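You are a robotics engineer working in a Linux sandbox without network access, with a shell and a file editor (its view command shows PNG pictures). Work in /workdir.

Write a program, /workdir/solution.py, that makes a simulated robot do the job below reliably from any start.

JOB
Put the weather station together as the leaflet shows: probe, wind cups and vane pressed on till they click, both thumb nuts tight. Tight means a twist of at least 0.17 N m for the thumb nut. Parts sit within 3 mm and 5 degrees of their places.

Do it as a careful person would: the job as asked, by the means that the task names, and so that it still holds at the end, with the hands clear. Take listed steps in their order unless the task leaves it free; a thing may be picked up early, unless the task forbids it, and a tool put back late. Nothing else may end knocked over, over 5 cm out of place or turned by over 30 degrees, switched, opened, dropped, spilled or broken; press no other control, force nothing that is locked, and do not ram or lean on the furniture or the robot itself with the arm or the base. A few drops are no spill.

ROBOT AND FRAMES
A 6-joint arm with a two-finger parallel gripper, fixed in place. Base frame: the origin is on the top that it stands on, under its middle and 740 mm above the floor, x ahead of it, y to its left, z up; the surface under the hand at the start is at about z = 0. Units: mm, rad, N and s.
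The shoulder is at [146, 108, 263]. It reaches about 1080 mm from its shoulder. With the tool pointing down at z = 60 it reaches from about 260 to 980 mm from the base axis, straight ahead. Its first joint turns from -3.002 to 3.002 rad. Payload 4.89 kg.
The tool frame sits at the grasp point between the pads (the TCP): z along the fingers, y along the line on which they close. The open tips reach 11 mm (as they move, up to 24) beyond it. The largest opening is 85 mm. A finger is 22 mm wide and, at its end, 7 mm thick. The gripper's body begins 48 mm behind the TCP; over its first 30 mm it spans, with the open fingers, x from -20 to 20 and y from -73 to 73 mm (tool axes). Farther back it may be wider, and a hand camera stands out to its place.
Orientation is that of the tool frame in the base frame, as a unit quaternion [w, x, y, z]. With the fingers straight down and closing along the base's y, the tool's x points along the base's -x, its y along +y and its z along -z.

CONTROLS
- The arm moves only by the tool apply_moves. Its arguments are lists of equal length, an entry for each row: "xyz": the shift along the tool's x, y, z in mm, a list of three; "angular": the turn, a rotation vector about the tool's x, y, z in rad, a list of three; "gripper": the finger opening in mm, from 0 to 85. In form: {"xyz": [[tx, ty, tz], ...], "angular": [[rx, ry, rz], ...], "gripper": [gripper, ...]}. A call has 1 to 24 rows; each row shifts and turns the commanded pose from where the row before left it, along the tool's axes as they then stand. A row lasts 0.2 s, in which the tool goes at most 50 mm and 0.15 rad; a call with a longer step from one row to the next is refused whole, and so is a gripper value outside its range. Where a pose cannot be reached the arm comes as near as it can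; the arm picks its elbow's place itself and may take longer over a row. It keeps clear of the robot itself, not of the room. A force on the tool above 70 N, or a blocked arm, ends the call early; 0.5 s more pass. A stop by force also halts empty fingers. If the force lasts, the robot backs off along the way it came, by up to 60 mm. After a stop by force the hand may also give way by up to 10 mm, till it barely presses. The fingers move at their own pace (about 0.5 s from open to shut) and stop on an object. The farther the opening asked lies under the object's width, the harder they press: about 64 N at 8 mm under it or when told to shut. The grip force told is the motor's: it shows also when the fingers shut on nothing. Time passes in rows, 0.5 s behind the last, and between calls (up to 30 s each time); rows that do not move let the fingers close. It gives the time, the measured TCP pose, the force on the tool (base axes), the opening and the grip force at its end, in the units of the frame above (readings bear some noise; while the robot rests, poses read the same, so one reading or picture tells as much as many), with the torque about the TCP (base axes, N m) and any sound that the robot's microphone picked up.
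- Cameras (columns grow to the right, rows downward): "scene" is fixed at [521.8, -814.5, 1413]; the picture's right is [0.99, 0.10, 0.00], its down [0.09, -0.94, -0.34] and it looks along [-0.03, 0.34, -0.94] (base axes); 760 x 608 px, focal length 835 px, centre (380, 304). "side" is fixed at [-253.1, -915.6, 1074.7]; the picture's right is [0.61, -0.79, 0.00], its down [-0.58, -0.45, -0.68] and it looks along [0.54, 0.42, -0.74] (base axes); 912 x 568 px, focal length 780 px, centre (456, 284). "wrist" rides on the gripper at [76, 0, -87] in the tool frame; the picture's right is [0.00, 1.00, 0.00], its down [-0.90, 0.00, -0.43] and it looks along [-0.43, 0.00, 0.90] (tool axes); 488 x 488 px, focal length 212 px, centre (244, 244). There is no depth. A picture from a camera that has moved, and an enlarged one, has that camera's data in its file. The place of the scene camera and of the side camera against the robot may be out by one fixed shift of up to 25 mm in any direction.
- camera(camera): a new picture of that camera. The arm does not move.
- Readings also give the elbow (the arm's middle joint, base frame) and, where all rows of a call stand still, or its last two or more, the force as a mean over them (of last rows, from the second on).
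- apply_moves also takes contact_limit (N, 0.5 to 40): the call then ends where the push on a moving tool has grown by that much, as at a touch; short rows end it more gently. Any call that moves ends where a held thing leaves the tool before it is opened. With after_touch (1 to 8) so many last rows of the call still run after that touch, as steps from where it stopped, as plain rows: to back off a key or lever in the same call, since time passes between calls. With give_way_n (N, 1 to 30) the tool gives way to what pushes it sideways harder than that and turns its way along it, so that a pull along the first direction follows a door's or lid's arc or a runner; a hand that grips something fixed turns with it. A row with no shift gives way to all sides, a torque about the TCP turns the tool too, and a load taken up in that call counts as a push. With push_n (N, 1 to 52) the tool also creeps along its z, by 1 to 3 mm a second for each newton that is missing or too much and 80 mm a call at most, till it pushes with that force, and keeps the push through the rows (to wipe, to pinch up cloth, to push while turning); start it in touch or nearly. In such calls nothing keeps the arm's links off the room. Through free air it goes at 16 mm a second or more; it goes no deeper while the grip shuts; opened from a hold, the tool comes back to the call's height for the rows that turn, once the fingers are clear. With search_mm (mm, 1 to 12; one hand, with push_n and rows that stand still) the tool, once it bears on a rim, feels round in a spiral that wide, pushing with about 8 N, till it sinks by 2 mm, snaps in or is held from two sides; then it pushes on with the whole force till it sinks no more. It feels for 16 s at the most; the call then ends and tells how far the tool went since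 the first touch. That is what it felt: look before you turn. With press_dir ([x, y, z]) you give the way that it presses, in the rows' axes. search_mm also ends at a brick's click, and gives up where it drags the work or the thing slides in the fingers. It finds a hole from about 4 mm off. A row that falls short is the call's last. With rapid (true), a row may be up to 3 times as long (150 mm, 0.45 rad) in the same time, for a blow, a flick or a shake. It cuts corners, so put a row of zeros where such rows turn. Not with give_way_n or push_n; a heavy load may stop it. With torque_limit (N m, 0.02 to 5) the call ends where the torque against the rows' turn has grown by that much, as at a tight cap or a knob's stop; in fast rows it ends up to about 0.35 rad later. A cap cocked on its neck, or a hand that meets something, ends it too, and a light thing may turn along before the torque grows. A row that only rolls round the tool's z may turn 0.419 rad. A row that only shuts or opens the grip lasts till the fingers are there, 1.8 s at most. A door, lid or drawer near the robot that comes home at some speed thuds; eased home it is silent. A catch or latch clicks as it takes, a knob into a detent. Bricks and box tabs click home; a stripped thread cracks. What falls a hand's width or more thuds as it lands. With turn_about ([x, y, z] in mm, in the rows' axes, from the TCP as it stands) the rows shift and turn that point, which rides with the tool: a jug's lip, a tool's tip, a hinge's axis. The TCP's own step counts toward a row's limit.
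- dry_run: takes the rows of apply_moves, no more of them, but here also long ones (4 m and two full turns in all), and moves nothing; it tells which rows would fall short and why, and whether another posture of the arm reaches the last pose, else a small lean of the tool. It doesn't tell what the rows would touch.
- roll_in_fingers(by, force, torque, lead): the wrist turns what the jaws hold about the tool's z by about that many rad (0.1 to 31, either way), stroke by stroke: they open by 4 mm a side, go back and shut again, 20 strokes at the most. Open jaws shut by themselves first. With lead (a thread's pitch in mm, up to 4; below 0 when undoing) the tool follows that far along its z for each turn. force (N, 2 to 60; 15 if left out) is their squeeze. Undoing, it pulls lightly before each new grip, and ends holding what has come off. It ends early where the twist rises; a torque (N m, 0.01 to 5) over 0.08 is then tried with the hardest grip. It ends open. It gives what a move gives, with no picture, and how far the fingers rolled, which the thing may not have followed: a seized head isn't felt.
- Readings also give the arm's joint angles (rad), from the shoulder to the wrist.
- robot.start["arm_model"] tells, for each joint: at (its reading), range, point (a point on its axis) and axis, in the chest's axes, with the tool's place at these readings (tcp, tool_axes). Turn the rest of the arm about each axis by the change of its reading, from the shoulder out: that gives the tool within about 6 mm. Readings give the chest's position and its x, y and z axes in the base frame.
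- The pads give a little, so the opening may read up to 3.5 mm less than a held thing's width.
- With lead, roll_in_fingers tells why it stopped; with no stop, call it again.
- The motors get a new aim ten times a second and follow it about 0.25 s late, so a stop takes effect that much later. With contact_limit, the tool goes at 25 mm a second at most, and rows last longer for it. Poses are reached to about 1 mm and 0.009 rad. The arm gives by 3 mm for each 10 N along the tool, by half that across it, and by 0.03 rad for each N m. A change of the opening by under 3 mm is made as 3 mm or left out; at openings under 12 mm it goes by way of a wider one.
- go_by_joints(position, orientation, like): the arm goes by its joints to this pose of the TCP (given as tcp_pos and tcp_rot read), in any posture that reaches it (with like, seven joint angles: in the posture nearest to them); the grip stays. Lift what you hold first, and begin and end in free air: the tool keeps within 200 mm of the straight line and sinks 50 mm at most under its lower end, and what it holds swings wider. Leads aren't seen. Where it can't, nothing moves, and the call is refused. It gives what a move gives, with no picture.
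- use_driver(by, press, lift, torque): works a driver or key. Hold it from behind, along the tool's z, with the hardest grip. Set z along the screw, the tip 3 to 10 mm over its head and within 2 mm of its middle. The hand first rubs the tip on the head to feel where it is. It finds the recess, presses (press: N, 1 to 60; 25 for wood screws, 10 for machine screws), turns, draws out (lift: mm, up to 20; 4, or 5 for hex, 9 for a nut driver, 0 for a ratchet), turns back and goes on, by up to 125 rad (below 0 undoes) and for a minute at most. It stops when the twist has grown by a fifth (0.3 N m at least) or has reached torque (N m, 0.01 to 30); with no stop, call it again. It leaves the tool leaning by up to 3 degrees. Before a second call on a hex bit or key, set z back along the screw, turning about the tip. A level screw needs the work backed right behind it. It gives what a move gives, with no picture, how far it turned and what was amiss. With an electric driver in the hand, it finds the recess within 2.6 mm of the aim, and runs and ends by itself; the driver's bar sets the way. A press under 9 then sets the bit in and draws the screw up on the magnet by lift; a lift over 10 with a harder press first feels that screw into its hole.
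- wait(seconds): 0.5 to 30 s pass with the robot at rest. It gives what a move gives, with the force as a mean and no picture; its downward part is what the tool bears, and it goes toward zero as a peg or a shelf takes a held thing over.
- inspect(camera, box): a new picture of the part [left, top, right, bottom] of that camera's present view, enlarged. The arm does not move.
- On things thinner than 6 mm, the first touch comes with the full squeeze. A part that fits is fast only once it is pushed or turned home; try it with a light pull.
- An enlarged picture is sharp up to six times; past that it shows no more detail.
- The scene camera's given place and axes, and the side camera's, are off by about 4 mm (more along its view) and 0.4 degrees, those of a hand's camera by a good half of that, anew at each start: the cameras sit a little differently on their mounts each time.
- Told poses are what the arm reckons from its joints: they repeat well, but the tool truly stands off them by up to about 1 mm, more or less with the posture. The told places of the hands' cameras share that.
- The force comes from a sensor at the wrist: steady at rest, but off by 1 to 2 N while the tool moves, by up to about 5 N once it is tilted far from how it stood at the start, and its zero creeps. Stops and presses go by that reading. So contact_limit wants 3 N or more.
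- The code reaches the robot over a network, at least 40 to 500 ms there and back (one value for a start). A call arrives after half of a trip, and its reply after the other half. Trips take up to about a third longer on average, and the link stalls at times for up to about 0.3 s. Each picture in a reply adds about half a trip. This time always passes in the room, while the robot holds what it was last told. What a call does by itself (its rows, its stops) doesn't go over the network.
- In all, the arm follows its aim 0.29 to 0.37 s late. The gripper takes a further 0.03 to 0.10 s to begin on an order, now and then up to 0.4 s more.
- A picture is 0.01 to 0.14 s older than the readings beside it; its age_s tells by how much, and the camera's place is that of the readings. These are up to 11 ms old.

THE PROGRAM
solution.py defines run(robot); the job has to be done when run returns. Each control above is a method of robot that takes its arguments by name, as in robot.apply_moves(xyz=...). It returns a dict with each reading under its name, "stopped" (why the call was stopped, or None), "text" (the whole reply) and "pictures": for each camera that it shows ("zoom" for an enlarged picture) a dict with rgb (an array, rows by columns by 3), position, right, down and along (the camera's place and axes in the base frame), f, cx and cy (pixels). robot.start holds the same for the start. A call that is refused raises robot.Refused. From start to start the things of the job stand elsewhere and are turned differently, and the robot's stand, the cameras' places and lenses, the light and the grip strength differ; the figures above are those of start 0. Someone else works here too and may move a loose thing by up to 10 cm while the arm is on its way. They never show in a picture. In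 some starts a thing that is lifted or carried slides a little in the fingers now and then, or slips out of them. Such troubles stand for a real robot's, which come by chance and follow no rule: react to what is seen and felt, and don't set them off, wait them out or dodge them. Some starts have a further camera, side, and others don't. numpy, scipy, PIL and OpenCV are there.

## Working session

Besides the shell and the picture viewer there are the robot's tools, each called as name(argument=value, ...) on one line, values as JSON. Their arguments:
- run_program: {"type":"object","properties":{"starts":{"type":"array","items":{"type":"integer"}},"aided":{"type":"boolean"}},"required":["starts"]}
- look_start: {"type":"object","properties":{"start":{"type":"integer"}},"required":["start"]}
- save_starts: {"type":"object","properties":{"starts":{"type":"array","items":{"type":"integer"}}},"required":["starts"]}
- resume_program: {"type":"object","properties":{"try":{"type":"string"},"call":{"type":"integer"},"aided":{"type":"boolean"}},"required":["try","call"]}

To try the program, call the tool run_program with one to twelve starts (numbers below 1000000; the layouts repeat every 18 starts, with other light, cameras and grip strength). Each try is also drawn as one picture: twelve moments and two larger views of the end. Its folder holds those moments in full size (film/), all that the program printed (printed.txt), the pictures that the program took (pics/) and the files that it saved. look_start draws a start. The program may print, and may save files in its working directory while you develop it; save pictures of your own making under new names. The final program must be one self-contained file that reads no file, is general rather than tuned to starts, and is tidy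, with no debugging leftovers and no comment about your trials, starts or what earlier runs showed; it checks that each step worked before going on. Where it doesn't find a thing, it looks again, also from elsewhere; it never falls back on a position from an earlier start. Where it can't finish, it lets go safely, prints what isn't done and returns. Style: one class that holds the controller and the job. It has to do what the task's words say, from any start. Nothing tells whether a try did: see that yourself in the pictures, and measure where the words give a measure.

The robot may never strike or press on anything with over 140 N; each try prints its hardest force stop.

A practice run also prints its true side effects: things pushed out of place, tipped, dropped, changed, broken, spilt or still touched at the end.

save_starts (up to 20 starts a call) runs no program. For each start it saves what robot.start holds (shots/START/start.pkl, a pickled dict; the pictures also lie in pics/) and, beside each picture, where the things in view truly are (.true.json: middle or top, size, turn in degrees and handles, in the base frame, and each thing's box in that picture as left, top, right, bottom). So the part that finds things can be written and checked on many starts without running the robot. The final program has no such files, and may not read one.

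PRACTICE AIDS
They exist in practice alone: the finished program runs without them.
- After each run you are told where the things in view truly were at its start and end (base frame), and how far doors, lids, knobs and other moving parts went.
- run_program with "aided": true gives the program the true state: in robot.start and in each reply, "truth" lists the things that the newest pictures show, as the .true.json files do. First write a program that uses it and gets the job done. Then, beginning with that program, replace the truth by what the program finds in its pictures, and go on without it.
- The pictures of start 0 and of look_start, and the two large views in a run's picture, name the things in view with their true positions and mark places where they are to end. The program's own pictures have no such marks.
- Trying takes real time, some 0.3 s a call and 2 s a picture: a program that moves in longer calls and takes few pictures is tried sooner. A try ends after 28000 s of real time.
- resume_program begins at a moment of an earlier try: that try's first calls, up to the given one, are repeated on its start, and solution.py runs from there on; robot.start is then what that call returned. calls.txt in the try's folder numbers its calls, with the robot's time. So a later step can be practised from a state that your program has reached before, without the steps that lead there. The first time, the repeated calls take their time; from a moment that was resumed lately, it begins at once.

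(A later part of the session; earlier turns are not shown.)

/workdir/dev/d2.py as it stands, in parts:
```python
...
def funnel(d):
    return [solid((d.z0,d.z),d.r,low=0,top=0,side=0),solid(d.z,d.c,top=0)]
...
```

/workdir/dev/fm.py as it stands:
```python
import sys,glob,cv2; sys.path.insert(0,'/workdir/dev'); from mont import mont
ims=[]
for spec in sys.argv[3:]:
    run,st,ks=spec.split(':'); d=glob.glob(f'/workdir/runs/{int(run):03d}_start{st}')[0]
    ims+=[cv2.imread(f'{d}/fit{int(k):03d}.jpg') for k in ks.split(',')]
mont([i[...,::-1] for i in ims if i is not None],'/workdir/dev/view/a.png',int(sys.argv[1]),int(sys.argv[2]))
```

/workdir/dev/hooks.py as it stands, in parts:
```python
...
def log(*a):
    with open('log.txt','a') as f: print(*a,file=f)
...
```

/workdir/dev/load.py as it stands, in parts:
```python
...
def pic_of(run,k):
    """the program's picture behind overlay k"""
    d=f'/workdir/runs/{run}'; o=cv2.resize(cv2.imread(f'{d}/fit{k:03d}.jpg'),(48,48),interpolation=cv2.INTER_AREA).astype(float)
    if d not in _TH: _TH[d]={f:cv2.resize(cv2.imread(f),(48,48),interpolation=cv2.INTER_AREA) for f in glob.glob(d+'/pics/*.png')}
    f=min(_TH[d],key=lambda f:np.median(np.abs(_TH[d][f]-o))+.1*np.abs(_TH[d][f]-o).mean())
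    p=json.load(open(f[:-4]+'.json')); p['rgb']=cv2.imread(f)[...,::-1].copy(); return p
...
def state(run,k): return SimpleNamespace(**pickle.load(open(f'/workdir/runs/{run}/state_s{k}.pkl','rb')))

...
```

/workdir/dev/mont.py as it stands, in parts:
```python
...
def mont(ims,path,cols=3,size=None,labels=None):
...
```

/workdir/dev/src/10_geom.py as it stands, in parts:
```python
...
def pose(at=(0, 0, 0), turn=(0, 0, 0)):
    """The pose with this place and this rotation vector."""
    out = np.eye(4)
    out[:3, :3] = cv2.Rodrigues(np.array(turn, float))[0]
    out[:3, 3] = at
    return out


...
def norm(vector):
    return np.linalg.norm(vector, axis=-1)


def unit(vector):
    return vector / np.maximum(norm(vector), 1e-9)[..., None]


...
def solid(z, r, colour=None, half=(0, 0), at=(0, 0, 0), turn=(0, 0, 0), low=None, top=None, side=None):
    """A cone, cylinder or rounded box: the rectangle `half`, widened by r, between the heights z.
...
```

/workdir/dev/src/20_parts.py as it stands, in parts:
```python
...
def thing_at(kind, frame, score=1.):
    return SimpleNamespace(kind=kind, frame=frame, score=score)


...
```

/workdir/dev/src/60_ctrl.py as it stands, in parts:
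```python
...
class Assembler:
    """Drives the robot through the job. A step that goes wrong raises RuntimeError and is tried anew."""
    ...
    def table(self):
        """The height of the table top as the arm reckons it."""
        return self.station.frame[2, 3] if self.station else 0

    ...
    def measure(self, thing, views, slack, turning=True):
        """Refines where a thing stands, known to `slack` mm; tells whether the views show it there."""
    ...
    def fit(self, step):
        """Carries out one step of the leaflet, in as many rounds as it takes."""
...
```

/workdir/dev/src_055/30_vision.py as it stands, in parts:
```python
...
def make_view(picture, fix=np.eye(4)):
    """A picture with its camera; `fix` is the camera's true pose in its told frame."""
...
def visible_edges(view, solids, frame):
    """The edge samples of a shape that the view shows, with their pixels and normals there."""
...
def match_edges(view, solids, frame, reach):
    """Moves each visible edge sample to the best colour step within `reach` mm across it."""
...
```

run_program(starts=[254,255,256,257,258,259,260,263,264,265,266,267], aided=true)

```text
start 254: the program ran to its end; ended at 630 s after 371 calls; force stops 0; side effects: none; picture: runs/058_start254/film.png
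truly, at the start (base frame, mm): weather station base middle [600.0, 122.0, 66.0], turned -136.0 degrees; louver plate middle [233.0, -118.0, 8.0], turned -47.0 degrees; louver plate middle [465.0, -98.0, 8.0], turned -110.0 degrees; louver plate middle [436.0, -232.0, 8.0], turned 8.0 degrees; solar lid middle [213.0, -297.0, 9.0], turned 15.0 degrees; rain funnel middle [571.0, 272.0, 30.0], turned -2.0 degrees; temperature probe middle [560.0, -70.0, 8.0], turned -99.0 degrees; thumb nut middle [438.0, 89.0, 7.0], turned -120.0 degrees; thumb nut middle [688.0, 37.0, 7.0], turned 0.0 degrees; wind cup wheel middle [871.0, 290.0, 25.0], turned -53.0 degrees; wind vane middle [796.0, 480.0, 14.0], turned 171.0 degrees; weather station leaflet middle [380.0, 412.0, 133.0], turned 58.0 degrees
truly, at the end (base frame, mm): weather station base middle [600.0, 122.0, 66.0], turned -136.0 degrees; louver plate middle [630.0, 152.0, 96.0], turned -136.0 degrees; louver plate middle [631.0, 151.0, 80.0], turned -136.0 degrees; louver plate middle [631.0, 152.0, 64.0], turned 44.0 degrees; solar lid middle [630.0, 152.0, 113.0], turned 44.0 degrees; rain funnel middle [569.0, 93.0, 94.0], turned -78.0 degrees; temperature probe middle [630.0, 151.0, 80.0], turned -136.0 degrees; thumb nut middle [653.0, 128.0, 133.0], turned -167.0 degrees; thumb nut middle [608.0, 174.0, 133.0], turned -16.0 degrees; wind cup wheel middle [723.0, 224.0, 120.0], turned -16.0 degrees; wind vane middle [490.0, 16.0, 120.0], turned -137.0 degrees; probe holder middle [361.0, -7.0, 12.0], turned 45.0 degrees
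The weather station is assembled.

start 255: the program ran to its end; ended at 892 s after 421 calls; force stops 0; side effects: none; picture: runs/058_start255/film.png
truly, at the start (base frame, mm): weather station base middle [529.0, 215.0, 66.0], turned 20.0 degrees; louver plate middle [287.0, -71.0, 8.0], turned 46.0 degrees; louver plate middle [461.0, -73.0, 8.0], turned 38.0 degrees; louver plate middle [384.0, -210.0, 8.0], turned 4.0 degrees; solar lid middle [225.0, -228.0, 9.0], turned -132.0 degrees; rain funnel middle [827.0, 210.0, 30.0], turned -163.0 degrees; temperature probe middle [448.0, -145.0, 8.0], turned 143.0 degrees; thumb nut middle [650.0, 72.0, 7.0], turned -51.0 degrees; thumb nut middle [718.0, 121.0, 7.0], turned 9.0 degrees; wind cup wheel middle [826.0, 402.0, 25.0], turned 126.0 degrees; wind vane middle [617.0, 559.0, 14.0], turned -131.0 degrees; weather station leaflet middle [282.0, 339.0, 133.0], turned 42.0 degrees
truly, at the end (base frame, mm): weather station base middle [529.0, 215.0, 66.0], turned 20.0 degrees; louver plate middle [489.0, 200.0, 96.0], turned 20.0 degrees; louver plate middle [490.0, 200.0, 64.0], turned 20.0 degrees; louver plate middle [490.0, 200.0, 80.0], turned 21.0 degrees; solar lid middle [490.0, 200.0, 113.0], turned 20.0 degrees; rain funnel middle [568.0, 230.0, 94.0], turned 116.0 degrees; temperature probe middle [489.0, 200.0, 80.0], turned 43.0 degrees; thumb nut middle [500.0, 170.0, 133.0], turned -28.0 degrees; thumb nut middle [478.0, 230.0, 133.0], turned 33.0 degrees; wind cup wheel middle [376.0, 171.0, 120.0], turned 140.0 degrees; wind vane middle [672.0, 268.0, 120.0], turned 20.0 degrees
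rain funnel: it has slipped out of the fingers
The weather station is assembled.

start 256: the program ran to its end; ended at 803 s after 454 calls; force stops 0; side effects: none; picture: runs/058_start256/film.png
truly, at the start (base frame, mm): weather station base middle [482.0, 88.0, 66.0], turned 46.0 degrees; louver plate middle [243.0, -151.0, 8.0], turned 62.0 degrees; louver plate middle [460.0, -122.0, 8.0], turned 172.0 degrees; louver plate middle [343.0, -274.0, 8.0], turned 45.0 degrees; solar lid middle [194.0, -318.0, 9.0], turned 58.0 degrees; rain funnel middle [660.0, 256.0, 30.0], turned 121.0 degrees; temperature probe middle [375.0, -234.0, 8.0], turned 33.0 degrees; thumb nut middle [798.0, 140.0, 7.0], turned -83.0 degrees; thumb nut middle [661.0, 122.0, 7.0], turned -137.0 degrees; wind cup wheel middle [856.0, 282.0, 25.0], turned 61.0 degrees; wind vane middle [677.0, 448.0, 14.0], turned 71.0 degrees; weather station leaflet middle [281.0, 309.0, 133.0], turned 45.0 degrees
truly, at the end (base frame, mm): weather station base middle [482.0, 88.0, 66.0], turned 46.0 degrees; louver plate middle [452.0, 57.0, 96.0], turned 46.0 degrees; louver plate middle [453.0, 57.0, 64.0], turned -134.0 degrees; louver plate middle [452.0, 57.0, 80.0], turned 46.0 degrees; solar lid middle [452.0, 57.0, 113.0], turned 46.0 degrees; rain funnel middle [512.0, 119.0, 94.0], turned 167.0 degrees; temperature probe middle [453.0, 57.0, 80.0], turned 46.0 degrees; thumb nut middle [429.0, 80.0, 133.0], turned -66.0 degrees; thumb nut middle [476.0, 35.0, 133.0], turned -120.0 degrees; wind cup wheel middle [386.0, -12.0, 120.0], turned 46.0 degrees; wind vane middle [587.0, 198.0, 120.0], turned 45.0 degrees; weather station leaflet middle [278.0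, 310.0, 133.0], turned 45.0 degrees
thumb nut 1: the fingers did not close on the nut
thumb nut 1: the fingers met something on their way to the nut
thumb nut 1: the fingers met something on their way to the nut
The weather station is assembled.

start 257: the program ran to its end; ended at 726 s after 449 calls; force stops 0; side effects: none; picture: runs/058_start257/film.png
truly, at the start (base frame, mm): weather station base middle [300.0, -397.0, 66.0], turned 90.0 degrees; louver plate middle [164.0, -668.0, 8.0], turned 147.0 degrees; louver plate middle [414.0, -645.0, 8.0], turned -16.0 degrees; louver plate middle [410.0, -799.0, 8.0], turned -174.0 degrees; solar lid middle [299.0, -815.0, 9.0], turned -85.0 degrees; rain funnel middle [156.0, -335.0, 30.0], turned 26.0 degrees; temperature probe middle [369.0, -925.0, 8.0], turned -65.0 degrees; thumb nut middle [472.0, -492.0, 7.0], turned 178.0 degrees; thumb nut middle [385.0, -321.0, 7.0], turned -115.0 degrees; wind cup wheel middle [467.0, -149.0, 25.0], turned 41.0 degrees; wind vane middle [330.0, -81.0, 14.0], turned -94.0 degrees
truly, at the end (base frame, mm): weather station base middle [300.0, -397.0, 66.0], turned 90.0 degrees; louver plate middle [301.0, -440.0, 64.0], turned -90.0 degrees; louver plate middle [300.0, -439.0, 80.0], turned 90.0 degrees; louver plate middle [301.0, -440.0, 96.0], turned -90.0 degrees; solar lid middle [300.0, -440.0, 113.0], turned -90.0 degrees; rain funnel middle [300.0, -356.0, 94.0], turned -4.0 degrees; temperature probe middle [300.0, -440.0, 81.0], turned -84.0 degrees; thumb nut middle [268.0, -440.0, 133.0], turned 147.0 degrees; thumb nut middle [332.0, -440.0, 133.0], turned -147.0 degrees; wind cup wheel middle [312.0, -557.0, 120.0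], turned -30.0 degrees; wind vane middle [300.0, -245.0, 120.0], turned 91.0 degrees; weather station leaflet middle [-42.0, -435.0, 133.0], turned 79.0 degrees
The weather station is assembled.

start 258: the program ran to its end; ended at 737 s after 426 calls; force stops 0; side effects: none; picture: runs/058_start258/film.png
truly, at the start (base frame, mm): weather station base middle [318.0, -494.0, 66.0], turned 92.0 degrees; louver plate middle [356.0, -910.0, 8.0], turned -87.0 degrees; louver plate middle [171.0, -589.0, 8.0], turned -111.0 degrees; louver plate middle [374.0, -725.0, 8.0], turned 84.0 degrees; solar lid middle [213.0, -978.0, 9.0], turned -1.0 degrees; rain funnel middle [164.0, -456.0, 30.0], turned 142.0 degrees; temperature probe middle [391.0, -801.0, 8.0], turned -159.0 degrees; thumb nut middle [450.0, -318.0, 7.0], turned -178.0 degrees; thumb nut middle [405.0, -534.0, 7.0], turned 1.0 degrees; wind cup wheel middle [370.0, -214.0, 25.0], turned -109.0 degrees; wind vane middle [341.0, -70.0, 14.0], turned -22.0 degrees; probe holder middle [260.0, -750.0, 12.0], turned 90.0 degrees; weather station leaflet middle [-32.0, -446.0, 133.0], turned 94.0 degrees
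truly, at the end (base frame, mm): weather station base middle [318.0, -494.0, 66.0], turned 92.0 degrees; louver plate middle [320.0, -537.0, 96.0], turned -88.0 degrees; louver plate middle [320.0, -536.0, 64.0], turned -88.0 degrees; louver plate middle [320.0, -537.0, 80.0], turned 92.0 degrees; solar lid middle [320.0, -536.0, 113.0], turned 92.0 degrees; rain funnel middle [317.0, -452.0, 94.0], turned 144.0 degrees; temperature probe middle [319.0, -536.0, 80.0], turned 21.0 degrees; thumb nut middle [287.0, -537.0, 133.0], turned -176.0 degrees; thumb nut middle [351.0, -535.0, 133.0], turned 21.0 degrees; wind cup wheel middle [312.0, -654.0, 120.0], turned -148.0 degrees; wind vane middle [313.0, -341.0, 120.0], turned 92.0 degrees; weather station leaflet middle [-32.0, -446.0, 133.0], turned 94.0 degrees
probe: the probe is no longer where it was
thumb nut 1: it has slipped out of the fingers
The weather station is assembled.

start 259: the program ran to its end; ended at 759 s after 396 calls; force stops 0; side effects: none; picture: runs/058_start259/film.png
truly, at the start (base frame, mm): weather station base middle [523.0, 185.0, 66.0], turned 46.0 degrees; louver plate middle [291.0, 126.0, 8.0], turned -46.0 degrees; louver plate middle [473.0, -52.0, 8.0], turned -37.0 degrees; louver plate middle [310.0, -126.0, 8.0], turned 51.0 degrees; solar lid middle [238.0, -234.0, 9.0], turned 142.0 degrees; rain funnel middle [488.0, 381.0, 30.0], turned -88.0 degrees; temperature probe middle [365.0, 220.0, 8.0], turned -78.0 degrees; thumb nut middle [514.0, 33.0, 7.0], turned -78.0 degrees; thumb nut middle [549.0, 70.0, 7.0], turned -147.0 degrees; wind cup wheel middle [670.0, 106.0, 25.0], turned -24.0 degrees; wind vane middle [865.0, 442.0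, 14.0], turned -69.0 degrees; probe holder middle [325.0, 28.0, 12.0], turned 45.0 degrees; weather station leaflet middle [286.0, 438.0, 133.0], turned 40.0 degrees
truly, at the end (base frame, mm): weather station base middle [523.0, 185.0, 66.0], turned 46.0 degrees; louver plate middle [493.0, 155.0, 80.0], turned -134.0 degrees; louver plate middle [494.0, 154.0, 64.0], turned -134.0 degrees; louver plate middle [494.0, 154.0, 96.0], turned 46.0 degrees; solar lid middle [494.0, 154.0, 113.0], turned -134.0 degrees; rain funnel middle [553.0, 215.0, 94.0], turned -132.0 degrees; temperature probe middle [494.0, 154.0, 80.0], turned -138.0 degrees; thumb nut middle [517.0, 132.0, 133.0], turned -124.0 degrees; thumb nut middle [471.0, 176.0, 133.0], turned 138.0 degrees; wind cup wheel middle [427.0, 85.0, 120.0], turned 47.0 degrees; wind vane middle [629.0, 295.0, 120.0], turned 46.0 degrees; weather station leaflet middle [286.0, 438.0, 133.0], turned 40.0 degrees
The weather station is assembled.

start 260: the program ran to its end; ended at 714 s after 431 calls; force stops 0; side effects: none; picture: runs/058_start260/film.png
truly, at the start (base frame, mm): weather station base middle [576.0, 163.0, 66.0], turned 42.0 degrees; louver plate middle [242.0, -302.0, 8.0], turned 90.0 degrees; louver plate middle [414.0, -73.0, 8.0], turned -51.0 degrees; louver plate middle [463.0, -179.0, 8.0], turned 35.0 degrees; solar lid middle [328.0, -230.0, 9.0], turned -132.0 degrees; rain funnel middle [507.0, 311.0, 30.0], turned 18.0 degrees; temperature probe middle [571.0, 2.0, 8.0], turned 41.0 degrees; thumb nut middle [735.0, 65.0, 7.0], turned 147.0 degrees; thumb nut middle [381.0, 119.0, 7.0], turned -122.0 degrees; wind cup wheel middle [773.0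, 349.0, 25.0], turned 50.0 degrees; wind vane middle [813.0, 484.0, 14.0], turned -53.0 degrees; weather station leaflet middle [303.0, 371.0, 133.0], turned 52.0 degrees; probe holder middle [361.0, -7.0, 12.0], turned 45.0 degrees
truly, at the end (base frame, mm): weather station base middle [576.0, 163.0, 66.0], turned 42.0 degrees; louver plate middle [544.0, 135.0, 96.0], turned 42.0 degrees; louver plate middle [545.0, 135.0, 80.0], turned -138.0 degrees; louver plate middle [544.0, 135.0, 64.0], turned 42.0 degrees; solar lid middle [544.0, 135.0, 113.0], turned -138.0 degrees; rain funnel middle [608.0, 191.0, 94.0], turned 60.0 degrees; temperature probe middle [544.0, 134.0, 80.0], turned -139.0 degrees; thumb nut middle [565.0, 111.0, 133.0], turned 92.0 degrees; thumb nut middle [523.0, 158.0, 133.0], turned -170.0 degrees; wind cup wheel middle [472.0, 71.0, 120.0], turned 42.0 degrees; wind vane middle [690.0, 264.0, 120.0], turned 42.0 degrees; weather station leaflet middle [303.0, 371.0, 133.0], turned 52.0 degrees
louver plate 3: it has slipped out of the fingers
The weather station is assembled.

start 263: the program ran to its end; ended at 672 s after 400 calls; force stops 0; side effects: none; picture: runs/058_start263/film.png
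truly, at the start (base frame, mm): weather station base middle [483.0, 65.0, 66.0], turned 52.0 degrees; louver plate middle [296.0, 88.0, 8.0], turned 62.0 degrees; louver plate middle [356.0, -161.0, 8.0], turned 46.0 degrees; louver plate middle [232.0, -214.0, 8.0], turned -155.0 degrees; solar lid middle [182.0, -385.0, 9.0], turned -71.0 degrees; rain funnel middle [634.0, 275.0, 30.0], turned -107.0 degrees; temperature probe middle [474.0, -187.0, 8.0], turned -21.0 degrees; thumb nut middle [430.0, 179.0, 7.0], turned -66.0 degrees; thumb nut middle [691.0, 96.0, 7.0], turned -69.0 degrees; wind cup wheel middle [786.0, 253.0, 25.0], turned 47.0 degrees; wind vane middle [606.0, 437.0, 14.0], turned -144.0 degrees; probe holder middle [290.0, -78.0, 12.0], turned 45.0 degrees
truly, at the end (base frame, mm): weather station base middle [483.0, 64.0, 66.0], turned 52.0 degrees; louver plate middle [457.0, 32.0, 96.0], turned 51.0 degrees; louver plate middle [457.0, 31.0, 64.0], turned 52.0 degrees; louver plate middle [458.0, 31.0, 80.0], turned -128.0 degrees; solar lid middle [457.0, 31.0, 113.0], turned 52.0 degrees; rain funnel middle [510.0, 98.0, 94.0], turned -86.0 degrees; temperature probe middle [457.0, 31.0, 80.0], turned -114.0 degrees; thumb nut middle [432.0, 51.0, 133.0], turned -103.0 degrees; thumb nut middle [482.0, 11.0, 133.0], turned -110.0 degrees; wind cup wheel middle [397.0, -44.0, 120.0], turned 51.0 degrees; wind vane middle [578.0, 184.0, 120.0], turned 51.0 degrees; weather station leaflet middle [292.0, 346.0, 133.0], turned 48.0 degrees
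probe: it has slipped out of the fingers
The weather station is assembled.

start 264: the program ran to its end; ended at 711 s after 383 calls; force stops 0; side effects: none; picture: runs/058_start264/film.png
truly, at the start (base frame, mm): weather station base middle [567.0, 131.0, 66.0], turned 46.0 degrees; louver plate middle [222.0, -8.0, 8.0], turned 118.0 degrees; louver plate middle [566.0, -51.0, 8.0], turned -31.0 degrees; louver plate middle [354.0, -136.0, 8.0], turned -40.0 degrees; solar lid middle [323.0, -288.0, 9.0], turned -134.0 degrees; rain funnel middle [533.0, 366.0, 30.0], turned 23.0 degrees; temperature probe middle [656.0, 58.0, 8.0], turned -27.0 degrees; thumb nut middle [466.0, 193.0, 7.0], turned 54.0 degrees; thumb nut middle [447.0, 256.0, 7.0], turned -175.0 degrees; wind cup wheel middle [849.0, 200.0, 25.0], turned -7.0 degrees; wind vane middle [963.0, 429.0, 14.0], turned -115.0 degrees; weather station leaflet middle [371.0, 422.0, 133.0], turned 45.0 degrees
truly, at the end (base frame, mm): weather station base middle [567.0, 131.0, 66.0], turned 46.0 degrees; louver plate middle [537.0, 101.0, 96.0], turned -134.0 degrees; louver plate middle [538.0, 101.0, 64.0], turned -133.0 degrees; louver plate middle [538.0, 100.0, 80.0], turned 46.0 degrees; solar lid middle [538.0, 101.0, 113.0], turned -134.0 degrees; rain funnel middle [597.0, 163.0, 94.0], turned -51.0 degrees; temperature probe middle [538.0, 101.0, 81.0], turned -134.0 degrees; thumb nut middle [561.0, 79.0, 133.0], turned 9.0 degrees; thumb nut middle [514.0, 123.0, 133.0], turned 110.0 degrees; wind cup wheel middle [465.0, 8.0, 120.0], turned -74.0 degrees; wind vane middle [672.0, 242.0, 120.0], turned 46.0 degrees; weather station leaflet middle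 [371.0, 422.0, 133.0], turned 45.0 degrees
The weather station is assembled.

start 265: the program ran to its end; ended at 783 s after 427 calls; force stops 0; side effects: none; picture: runs/058_start265/film.png
truly, at the start (base frame, mm): weather station base middle [567.0, 143.0, 66.0], turned 45.0 degrees; louver plate middle [273.0, -95.0, 8.0], turned 66.0 degrees; louver plate middle [629.0, 22.0, 8.0], turned 31.0 degrees; louver plate middle [417.0, -153.0, 8.0], turned -29.0 degrees; solar lid middle [250.0, -235.0, 9.0], turned 167.0 degrees; rain funnel middle [665.0, 482.0, 30.0], turned -124.0 degrees; temperature probe middle [417.0, -18.0, 8.0], turned -149.0 degrees; thumb nut middle [431.0, 235.0, 7.0], turned 9.0 degrees; thumb nut middle [741.0, 118.0, 7.0], turned -131.0 degrees; wind cup wheel middle [786.0, 326.0, 25.0], turned 56.0 degrees; wind vane middle [933.0, 414.0, 14.0], turned -169.0 degrees; weather station leaflet middle [305.0, 339.0, 133.0], turned 45.0 degrees
truly, at the end (base frame, mm): weather station base middle [567.0, 143.0, 66.0], turned 45.0 degrees; louver plate middle [538.0, 113.0, 96.0], turned 45.0 degrees; louver plate middle [538.0, 112.0, 64.0], turned -135.0 degrees; louver plate middle [538.0, 113.0, 80.0], turned 45.0 degrees; solar lid middle [537.0, 114.0, 113.0], turned -135.0 degrees; rain funnel middle [597.0, 173.0, 94.0], turned 161.0 degrees; temperature probe middle [537.0, 113.0, 80.0], turned -155.0 degrees; thumb nut middle [515.0, 136.0, 133.0], turned -70.0 degrees; thumb nut middle [560.0, 91.0, 133.0], turned -177.0 degrees; wind cup wheel middle [469.0, 45.0, 120.0], turned 45.0 degrees; wind vane middle [675.0, 251.0, 120.0], turned 44.0 degrees; weather station leaflet middle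 [305.0, 339.0, 133.0], turned 45.0 degrees
The weather station is assembled.

start 266: the program ran to its end; ended at 721 s after 395 calls; force stops 0; side effects: none; picture: runs/058_start266/film.png
truly, at the start (base frame, mm): weather station base middle [315.0, 490.0, 66.0], turned 91.0 degrees; louver plate middle [442.0, 395.0, 8.0], turned -51.0 degrees; louver plate middle [395.0, 224.0, 8.0], turned 179.0 degrees; louver plate middle [165.0, 444.0, 8.0], turned -14.0 degrees; solar lid middle [414.0, 96.0, 9.0], turned -86.0 degrees; rain funnel middle [460.0, 633.0, 30.0], turned -161.0 degrees; temperature probe middle [317.0, 210.0, 8.0], turned 51.0 degrees; thumb nut middle [420.0, 528.0, 7.0], turned 119.0 degrees; thumb nut middle [475.0, 482.0, 7.0], turned -91.0 degrees; wind cup wheel middle [322.0, 828.0, 25.0], turned -174.0 degrees; wind vane middle [168.0, 911.0, 14.0], turned 141.0 degrees
truly, at the end (base frame, mm): weather station base middle [314.0, 490.0, 66.0], turned 91.0 degrees; louver plate middle [315.0, 448.0, 64.0], turned -89.0 degrees; louver plate middle [316.0, 448.0, 80.0], turned 91.0 degrees; louver plate middle [316.0, 448.0, 96.0], turned -89.0 degrees; solar lid middle [315.0, 449.0, 113.0], turned -89.0 degrees; rain funnel middle [314.0, 533.0, 94.0], turned 170.0 degrees; temperature probe middle [316.0, 448.0, 80.0], turned -90.0 degrees; thumb nut middle [347.0, 449.0, 133.0], turned 121.0 degrees; thumb nut middle [283.0, 447.0, 133.0], turned -120.0 degrees; wind cup wheel middle [306.0, 331.0, 120.0], turned -148.0 degrees; wind vane middle [311.0, 643.0, 120.0], turned 91.0 degrees
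The weather station is assembled.

start 267: the program ran to its end; ended at 646 s after 396 calls; force stops 0; side effects: none; picture: runs/058_start267/film.png
truly, at the start (base frame, mm): weather station base middle [297.0, -462.0, 66.0], turned 90.0 degrees; louver plate middle [260.0, -844.0, 8.0], turned 82.0 degrees; louver plate middle [413.0, -599.0, 8.0], turned 12.0 degrees; louver plate middle [410.0, -772.0, 8.0], turned 41.0 degrees; solar lid middle [250.0, -927.0, 9.0], turned -91.0 degrees; rain funnel middle [155.0, -401.0, 30.0], turned -151.0 degrees; temperature probe middle [490.0, -591.0, 8.0], turned 9.0 degrees; thumb nut middle [163.0, -521.0, 7.0], turned -50.0 degrees; thumb nut middle [438.0, -446.0, 7.0], turned -12.0 degrees; wind cup wheel middle [449.0, -290.0, 25.0], turned -8.0 degrees; wind vane middle [363.0, -71.0, 14.0], turned 141.0 degrees; probe holder middle [260.0, -750.0, 12.0], turned 90.0 degrees; weather station leaflet middle [-9.0, -518.0, 133.0], turned 91.0 degrees
truly, at the end (base frame, mm): weather station base middle [297.0, -462.0, 66.0], turned 90.0 degrees; louver plate middle [297.0, -504.0, 80.0], turned 90.0 degrees; louver plate middle [297.0, -504.0, 64.0], turned 90.0 degrees; louver plate middle [297.0, -504.0, 96.0], turned 90.0 degrees; solar lid middle [297.0, -504.0, 113.0], turned -90.0 degrees; rain funnel middle [297.0, -420.0, 94.0], turned 180.0 degrees; temperature probe middle [297.0, -504.0, 80.0], turned 90.0 degrees; thumb nut middle [329.0, -504.0, 133.0], turned -49.0 degrees; thumb nut middle [265.0, -504.0, 133.0], turned -42.0 degrees; wind cup wheel middle [309.0, -621.0, 120.0], turned -30.0 degrees; wind vane middle [296.0, -309.0, 120.0], turned 90.0 degrees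; weather station leaflet middle [-9.0, -518.0, 133.0], turned 91.0 degrees
The weather station is assembled.
```

```bash
cd /workdir; sed -n '/STATE s5/,/STATE s6/p' runs/058_start256/log.txt | cut -c1-220 | head -70; grep -h TRUTH runs/058*/log.txt | tr '\n' ' '
```

```text
STATE s5 call 201
>fit thumb nut 1 #201
>find nut #201
  fit44 measure 0.48 [-0.84 -0.27 -0.  ] [ 0. -0.  0.] 
  at [662. 121.   7.] r 614.0
>pick nut  #205
  fit45 measure 0.75 [-0.47 -0.31 -0.  ] [-0. -0.  0.] 
!pick RuntimeError('the fingers did not close on the nut') tcp [661. 121.  72.] F [ 0.5  0.5 -0.5]
>recover thumb nut 1 #214
  fit46 measure 0.60 [0.24 0.53 0.  ] [0.    0.    0.001] 
>find nut #220
  fit47 measure 0.72 [ 0.18  0.08 -0.  ] [-0.     0.     0.001] 
  at [620. 170.   7.] r 586.0
>pick nut  #224
  fit48 measure 0.84 [ 0.08  0.27 -0.  ] [-0.  0.  0.] 
  #235 t429.5 apply_moves {'contact_limit': 6} z[621.2, 169.1, 29.7] F[-0.3, 0.3, 1.0] T[-0.01, 0.03, 0.0] w34.4 stop=stopped in row 1: TOUCH {}
!pick RuntimeError('the fingers met something on their way to the nut') tcp [625. 165.  72.] F [ 0.3  0.5 -0.2]
>recover thumb nut 1 #236
  fit49 measure 0.58 [0.3  0.38 0.  ] [0.    0.    0.002] 
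>find nut #242
  fit50 measure 0.70 [-0.25  0.29 -0.  ] [-0.     0.     0.001] 
  at [620. 170.   7.] r 585.0
>pick nut  #246
  fit51 measure 0.96 [ 0.02 -0.52 -0.  ] [-0.  0.  0.] 
  #255 t469.2 apply_moves {'contact_limit': 6} z[624.4, 165.5, 30.2] F[-0.8, 0.4, 1.8] T[-0.05, -0.13, 0.01] w34.4 stop=stopped in row 1: TOUCH {}
!pick RuntimeError('the fingers met something on their way to the nut') tcp [635. 156.  70.] F [-0.4  0.2  0.8]
>recover thumb nut 1 #256
  fit52 measure 0.50 [ 1.68 -0.01  0.  ] [ 0.    -0.    -0.003] 
>find nut #262
  fit53 measure 0.73 [-0.18  0.53 -0.  ] [-0. -0.  0.] 
  at [620. 170.   7.] r 586.0
>pick nut  #266
  fit54 measure 0.82 [ 0.07 -0.11 -0.  ] [-0.  0.  0.] 
  #273 t505.2 apply_moves {'contact_limit': 6} z[622.1, 168.9, 29.6] F[0.0, 0.4, 0.9] T[-0.04, 0.0, 0.02] w34.4 stop=stopped in row 1: TOUCH {}
  fit55 refit 0.97 [-0.9  -0.05  1.16] [-0.001  0.01  -0.   ] 
  held nut 0.97 err [ 0.5 -0.9 -1.6] lean 0.6 0
  width 24.4 lean 6.0
>set_on thumb nut 1  #277
>check_station thumb nut 1  #277
  fit56 measure 0.64 [ 0.69  0.24 -0.  ] [ 0.  0. -0.] 
  fit57 refit 0.97 [ 0.21 -0.07  0.44] [-0.001  0.007 -0.   ] 
  fit58 refit 0.55 [0. 0. 0.] [-0. -0. -0.] 
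  held nut 0.97 err [-0.1 -0.8 -1.6] lean 0.3 1
  #283 t518.6 apply_moves {'contact_limit': 7} z[477.6, 34.1, 155.6] F[-0.2, -0.2, 1.3] T[0.0, 0.0, 0.01] w24.4 stop=stopped in row 1: TOUCH {}
  height [ 0.1 -0.4 -1.7]
>check_part thumb nut 1 #285
  fit59 measure 0.66 [ 0.27 -0.4  -0.  ] [-0. -0.  0.] 
  seen [ -0.1 -32.5 125.7] -30.0 fast True
  real 132
STATE s6 call 287
TRUTH [('probe', 1)] TRUTH [('funnel', 180)] TRUTH [] TRUTH [('probe', 2)] TRUTH [] TRUTH [] TRUTH [('probe', 1)] TRUTH [] TRUTH [('probe', 1)] TRUTH [] TRUTH [('probe', 1)] TRUTH [] 
```

```bash
cd /workdir; grep "  station" runs/058_start256/log.txt | cut -c1-60; sed -n '/STATE s7/,/STATE s8/p' runs/058_start255/log.txt | cut -c1-200 | head -50; python3 dev/fm.py 3 440 58:256:45,48,51,54,55
```

```text
  station [452.5  57.2   0. ] 46.21 [('holder', [289.0, -78.
STATE s7 call 240
>fit rain funnel #240
>find funnel #240
  fit61 measure 0.92 [-1.8  0.2 -0. ] [ 0. -0.  0.] 
  at [826. 210.  30.] r 795.0
>pick funnel  #244
  fit62 measure 0.99 [-0.22  0.16  0.  ] [-0. -0. -0.] 
  fit63 refit 0.89 [ 0.29  0.67 -0.65] [ 0.001 -0.004  0.   ] 
  held funnel 0.89 err [-1.   0.6  1.1] lean 0.2 0
  width 57.9 lean 0.0
>set_on rain funnel  #254
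>check_station rain funnel  #254
  #255 t551.5 apply_moves {} z[773.5, 186.5, 99.5] F[0.0, 0.5, -0.5] T[-0.04, 0.0, 0.02] w51.5 stop=stopped in row 5: the held thing left the tool {}
!check_station RuntimeError('it has slipped out of the fingers') tcp [774. 186. 100.] F [ 0.   0.5 -0.5]
!set_on RuntimeError('it has slipped out of the fingers') tcp [774. 186. 100.] F [ 0.   0.5 -0.5]
>recover rain funnel #255
  fit64 measure 0.52 [1.23 0.55 0.  ] [-0.     0.     0.003] 
>find funnel #261
  fit66 among 0.83 [0. 0. 0.] [] 
  among 0.82 lean 90.0
  fit68 among 0.83 [0. 0. 0.] [] 
  among 0.84 lean 90.0
  at [750. 260.  30.] r 738.0
>pick funnel  #267
  fit69 measure 0.92 [-0.44 -0.18  0.  ] [ 0.    -0.     0.004] 
  fit70 refit 0.78 [-0.11  0.84 -0.  ] [-0.001 -0.006  0.005] 
  held funnel 0.78 err [-0.4  0.6  0.3] lean 89.7 90
  width 59.5 lean 17.0
>set_on rain funnel  #278
>check_station rain funnel  #278
  fit71 measure 0.70 [ 0.29  0.33 -0.  ] [-0.  0.  0.] 
  fit72 refit 0.69 [-0.1  -0.85 -1.01] [ 0.001 -0.008 -0.01 ] 
  fit73 refit 0.24 [-0. -0. -0.] [ 0.  0. -0.] 
  held funnel 0.69 err [-0.3  0.1  0.6] lean 0.4 180
  #290 t629.4 apply_moves {'contact_limit': 7} z[568.8, 234.5, 112.3] F[3.0, 0.0, 2.3] T[-0.01, 0.13, -0.41] w59.5 stop=stopped in row 1: TOUCH {}
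  height [ 0.3 -0.6  0.3]
>check_part rain funnel #292
  fit74 measure 0.81 [-0.79  0.02 -0.  ] [ 0. -0.  0.] 
  seen [84.3  0.3 64. ] -30.0 fast True
  real 100
STATE s8 call 294
```

View /workdir/dev/view/a.png

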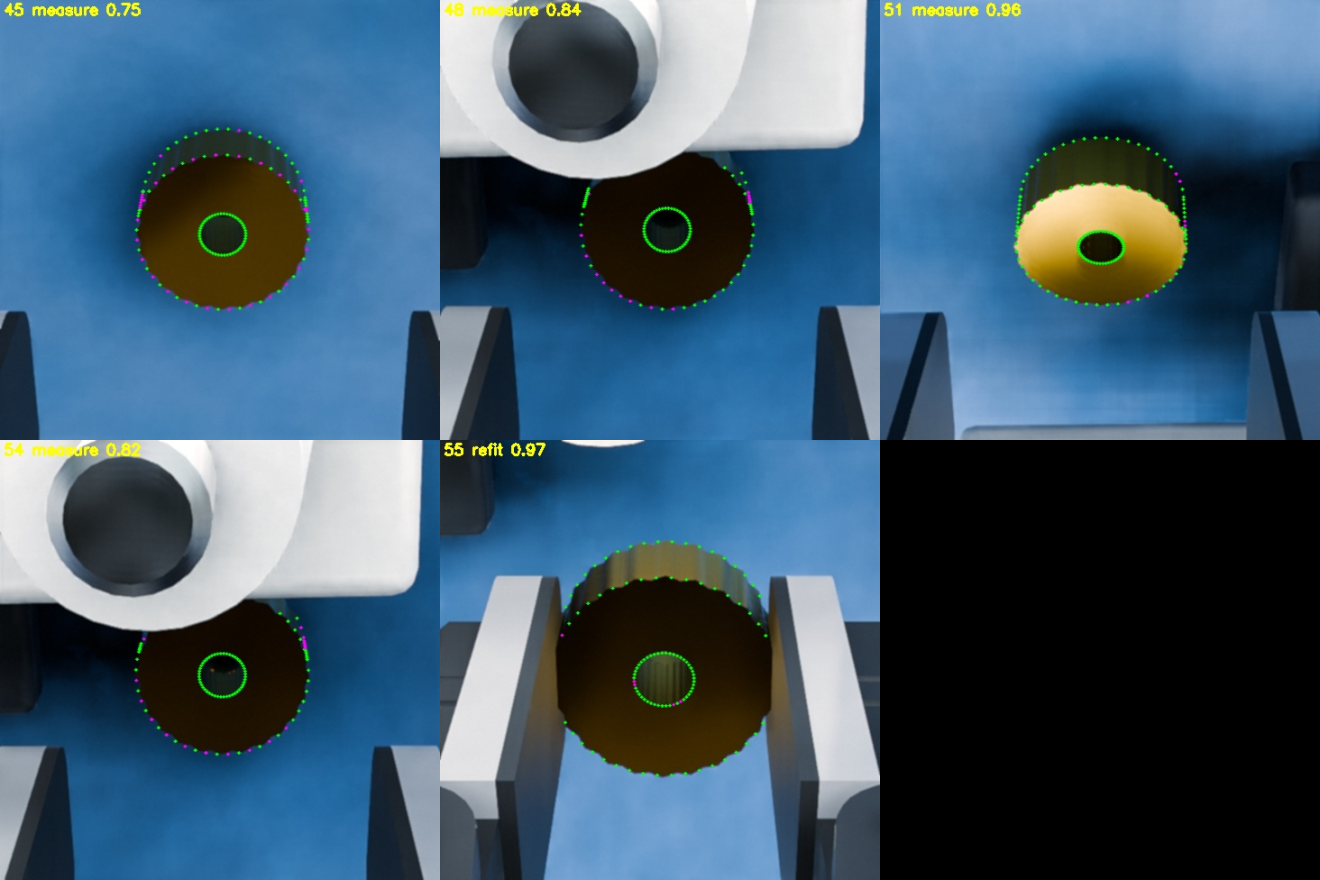

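```bash
cd /workdir; python3 - <<'EOF'
exec(open('/workdir/dev/load.py').read())
ims=[pic_of('058_start255',k)['rgb'] for k in (61,62,63,65,66,68,69,70,72,74)]
ims.append(pic_of('057_start261',[int(l.split()[0][3:]) for l in open('/workdir/runs/057_start261/log.txt').read().split('>check_part rain')[1].split('\n')[1:2]][0])['rgb'])
mont([(255*(i/255.)**.6).astype(np.uint8) for i in ims],'/workdir/dev/view/a.png',4,400)
EOF
grep -h "TRUTH" runs/0*/log.txt | grep -v "TRUTH \[\]" | grep -v "TRUTH \[('probe', [123])\]$"
```

```text
TRUTH [('probe', 95), ('vane', 97)]
TRUTH [('probe', 1), ('vane', 97)]
TRUTH [('probe', 1), ('vane', 97)]
TRUTH [('vane', 97)]
TRUTH [('vane', 97)]
TRUTH [('vane', 97)]
TRUTH [('vane', 97)]
TRUTH [('probe', 1), ('vane', 97)]
TRUTH [('plate', 28), ('vane', 97)]
TRUTH [('probe', 1), ('vane', 97)]
TRUTH [('plate', 180), ('probe', 1), ('vane', 97)]
TRUTH [('lid', 180), ('probe', 1), ('vane', 97)]
TRUTH [('probe', 1), ('vane', 97)]
TRUTH [('lid', 177), ('probe', 1), ('vane', 97)]
TRUTH [('probe', 1), ('nut', 180), ('vane', 97)]
TRUTH [('plate', 170), ('probe', 1), ('vane', 97)]
TRUTH [('funnel', 180), ('probe', 1)]
TRUTH [('probe', 1), ('nut', 90), ('vane', 97)]
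TRUTH [('plate', 37), ('plate', 6), ('plate', 180), ('vane', 97)]
TRUTH [('probe', 2), ('nut', 90), ('vane', 97)]
TRUTH [('probe', 1), ('nut', 180), ('vane', 97)]
TRUTH [('probe', 1), ('vane', 39)]
TRUTH [('base', 9), ('plate', 9), ('plate', 9), ('plate', 9), ('lid', 9), ('probe', 11), ('nut', 9), ('nut', 9), ('vane', 97)]
TRUTH [('funnel', 180)]
```

View /workdir/dev/view/a.png

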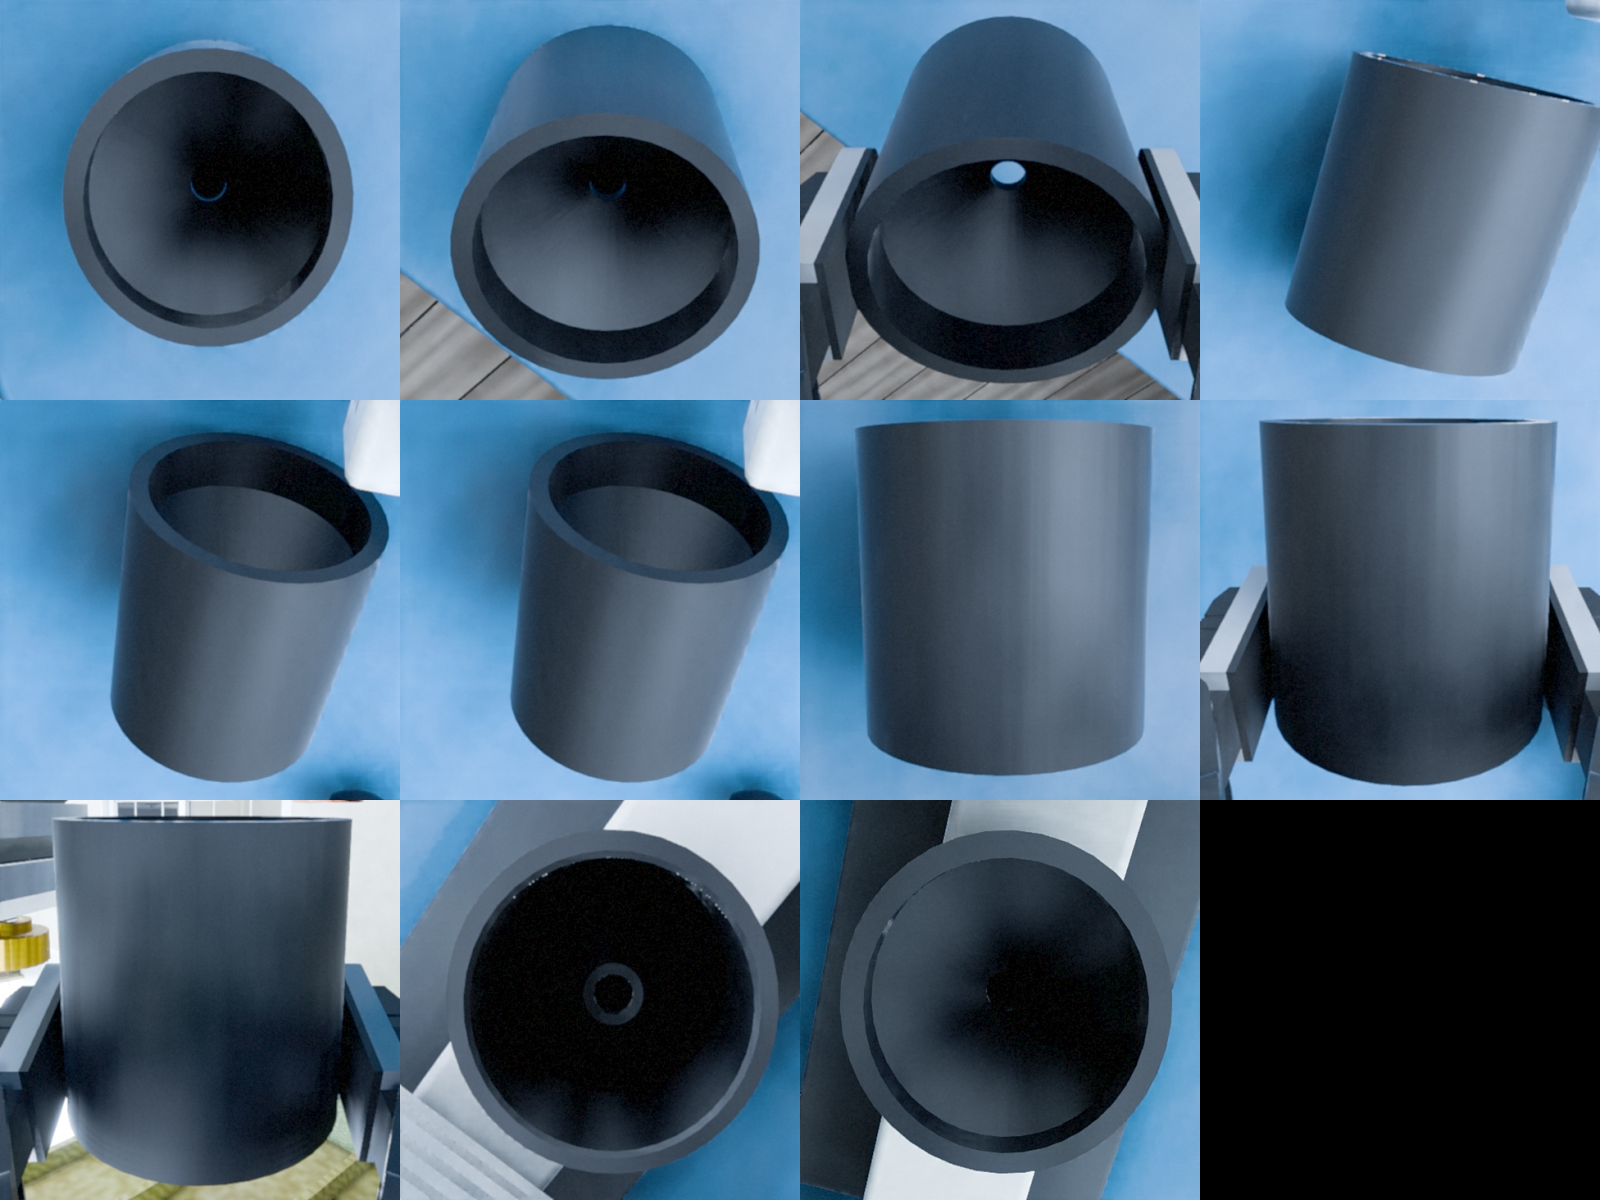

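```bash
cd /workdir; grep -l "('funnel', 180)" runs/0*/log.txt; cat > /tmp/t.py <<'EOF'
exec(open('/workdir/dev/load.py').read())
import re
def share(view,frame,depth=10,r=24.9,reach=1.):
    st=[solid(60-depth,r,top=1)]
    seen=visible_edges(view,st,frame); m=match_edges(view,st,frame,reach)
    cross=seen.points+(seen.eye-seen.points)*depth/(seen.eye[2]-60+depth)
    ok=norm(cross[:,:2])<r-2.5
    off=((m.pixels-seen.pixels)*seen.normals).sum(1)/seen.scale
    return ok.sum(),(m.weight[ok]>.1).mean() if ok.any() else 0,m.weight[ok].mean() if ok.any() else 0,np.median(off[ok&(m.weight>.2)]) if (ok&(m.weight>.2)).any() else 9,np.degrees(np.arccos(unit(seen.eye-Z*60)[2]))
out=[]
for d in sorted(glob.glob('/workdir/runs/05[578]_start*')):
    run=d.split('/')[-1]; L=open(d+'/log.txt').read()
    if 'STATE s7' not in L or 'slipped' in L.split('STATE s7')[1].split('STATE s8')[0]: continue
    blk=L.split('STATE s7')[1].split('STATE s8')[0]
    S=state(run,7); A=Assembler.__new__(Assembler); vars(A).update(vars(S))
    k=int(re.search(r'>pick funnel.*\n  fit(\d+)',blk).group(1)); at=[float(x) for x in re.findall(r'-?\d+\.?\d*',re.search(r'  at \[(.*?)\]',blk).group(1))]
    v=make_view(pic_of(run,k),A.fixes['wrist']); t=thing_at('funnel',pose((at[0],at[1],A.table()))); A.things=[]
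    A.measure(t,[v],3)
    print(run[4:],round(t.score,2),*[np.round(share(v,t.frame,dp),2) for dp in (8,10,5)])
EOF
python3 /tmp/t.py 2>&1 | tail -40
```

```text
runs/053_start203/log.txt
runs/058_start255/log.txt
start234 0.97 [1.900e+01 3.200e-01 1.100e-01 2.000e-02 3.177e+01] [20.    0.95  0.9  -0.45 31.77] [14.    0.21  0.05 -0.87 31.77]
start235 0.96 [19.    0.16  0.11 -1.07 31.89] [20.    0.65  0.57 -0.37 31.89] [15.    0.    0.    9.   31.89]
start236 0.95 [20.    0.05  0.06 -1.03 30.91] [20.    1.    0.96 -0.49 30.91] [1.400e+01 2.100e-01 3.000e-02 9.000e+00 3.091e+01]
start237 0.99 [20.    0.1   0.07 -1.02 31.04] [20.    0.95  0.95 -0.49 31.04] [14.    0.    0.    9.   31.04]
start238 0.96 [1.900e+01 5.000e-02 1.000e-02 9.000e+00 3.179e+01] [20.    0.9   0.9  -0.45 31.79] [15.    0.    0.    9.   31.79]
start239 0.98 [20.    0.1   0.07 -1.01 32.15] [20.    0.7   0.65 -0.37 32.15] [1.500e+01 7.000e-02 3.000e-02 9.000e+00 3.215e+01]
start240 0.83 [20.    0.05  0.04 -1.09 32.05] [20.    0.8   0.65 -0.44 32.05] [1.600e+01 0.000e+00 1.000e-02 9.000e+00 3.205e+01]
start241 0.96 [2.00e+01 5.00e-02 2.00e-02 9.00e+00 3.25e+01] [20.    0.9   0.87 -0.57 32.5 ] [1.60e+01 0.00e+00 1.00e-02 9.00e+00 3.25e+01]
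start242 0.96 [19.    0.11  0.04 -1.1  31.66] [20.    1.    0.96 -0.44 31.66] [15.    0.13  0.04  9.   31.66]
start244 0.99 [20.    0.05  0.06 -1.03 31.17] [20.    0.9   0.82 -0.51 31.17] [14.    0.    0.    9.   31.17]
start245 0.62 [20.    0.    0.    9.   31.84] [20.    0.95  0.91 -0.84 31.84] [15.    0.    0.    9.   31.84]
start246 0.96 [19.   0.   0.   9.  31.1] [20.    0.9   0.85 -0.46 31.1 ] [14.   0.   0.   9.  31.1]
start247 0.99 [19.   0.   0.   9.  31.6] [20.    0.9   0.88 -0.45 31.6 ] [14.   0.   0.   9.  31.6]
start248 0.99 [1.900e+01 1.100e-01 2.000e-02 9.000e+00 3.099e+01] [20.    1.    0.99 -0.56 30.99] [14.    0.    0.    9.   30.99]
start249 0.99 [20.    0.    0.    9.   31.16] [20.    0.8   0.68 -0.44 31.16] [15.    0.    0.    9.   31.16]
start250 0.99 [19.    0.11  0.07 -1.03 32.09] [20.    0.95  0.91 -0.47 32.09] [15.    0.    0.    9.   32.09]
start251 1.0 [20.    0.1   0.1  -1.   31.86] [20.    1.    1.   -0.4  31.86] [14.    0.    0.    9.   31.86]
start252 0.99 [1.900e+01 0.000e+00 1.000e-02 9.000e+00 3.151e+01] [20.    0.95  0.91 -0.46 31.51] [1.500e+01 0.000e+00 1.000e-02 9.000e+00 3.151e+01]
start253 0.93 [19.    0.11  0.12 -1.   31.01] [20.    0.75  0.62 -0.36 31.01] [15.    0.    0.    9.   31.01]
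start261 0.98 [19.    0.05  0.05 -1.06 30.89] [20.    0.95  0.9  -0.48 30.89] [14.    0.    0.    9.   30.89]
start262 0.98 [20.    0.15  0.07 -1.07 32.09] [20.    0.9   0.81 -0.52 32.09] [1.600e+01 0.000e+00 1.000e-02 9.000e+00 3.209e+01]
start254 0.97 [20.    0.1   0.09 -1.   31.15] [20.    1.    0.96 -0.42 31.15] [1.400e+01 7.000e-02 1.000e-02 9.000e+00 3.115e+01]
start256 0.7 [ 1.90e+01  5.00e-02  2.00e-02 -9.60e-01  3.08e+01] [20.    0.95  0.91 -0.69 30.8 ] [15.   0.   0.   9.  30.8]
start257 0.94 [19.    0.16  0.09 -1.09 32.11] [20.    0.75  0.64 -0.43 32.11] [15.    0.2   0.04  9.   32.11]
start258 0.96 [19.    0.    0.    9.   32.21] [20.    0.85  0.78 -0.41 32.21] [15.    0.    0.    9.   32.21]
start259 0.97 [20.    0.15  0.09 -0.88 30.27] [20.    0.95  0.87 -0.42 30.27] [1.400e+01 7.000e-02 2.000e-02 9.000e+00 3.027e+01]
start260 0.96 [19.    0.05  0.05 -1.06 31.17] [20.    1.    0.93 -0.5  31.17] [14.    0.    0.    9.   31.17]
start263 1.0 [20.    0.05  0.07 -1.03 31.71] [20.    1.    0.93 -0.46 31.71] [1.500e+01 1.300e-01 3.000e-02 9.000e+00 3.171e+01]
start264 0.98 [19.    0.    0.    9.   31.83] [20.    0.9   0.87 -0.52 31.83] [15.    0.    0.    9.   31.83]
start265 0.99 [19.    0.    0.    9.   31.11] [20.    0.9   0.87 -0.48 31.11] [15.    0.    0.    9.   31.11]
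start266 0.99 [19.    0.11  0.08 -1.   30.91] [20.    1.    1.   -0.42 30.91] [1.400e+01 1.400e-01 3.000e-02 9.000e+00 3.091e+01]
start267 1.0 [19.    0.16  0.04  9.   31.13] [20.    0.85  0.74 -0.48 31.13] [15.    0.2   0.04  9.   31.13]
```

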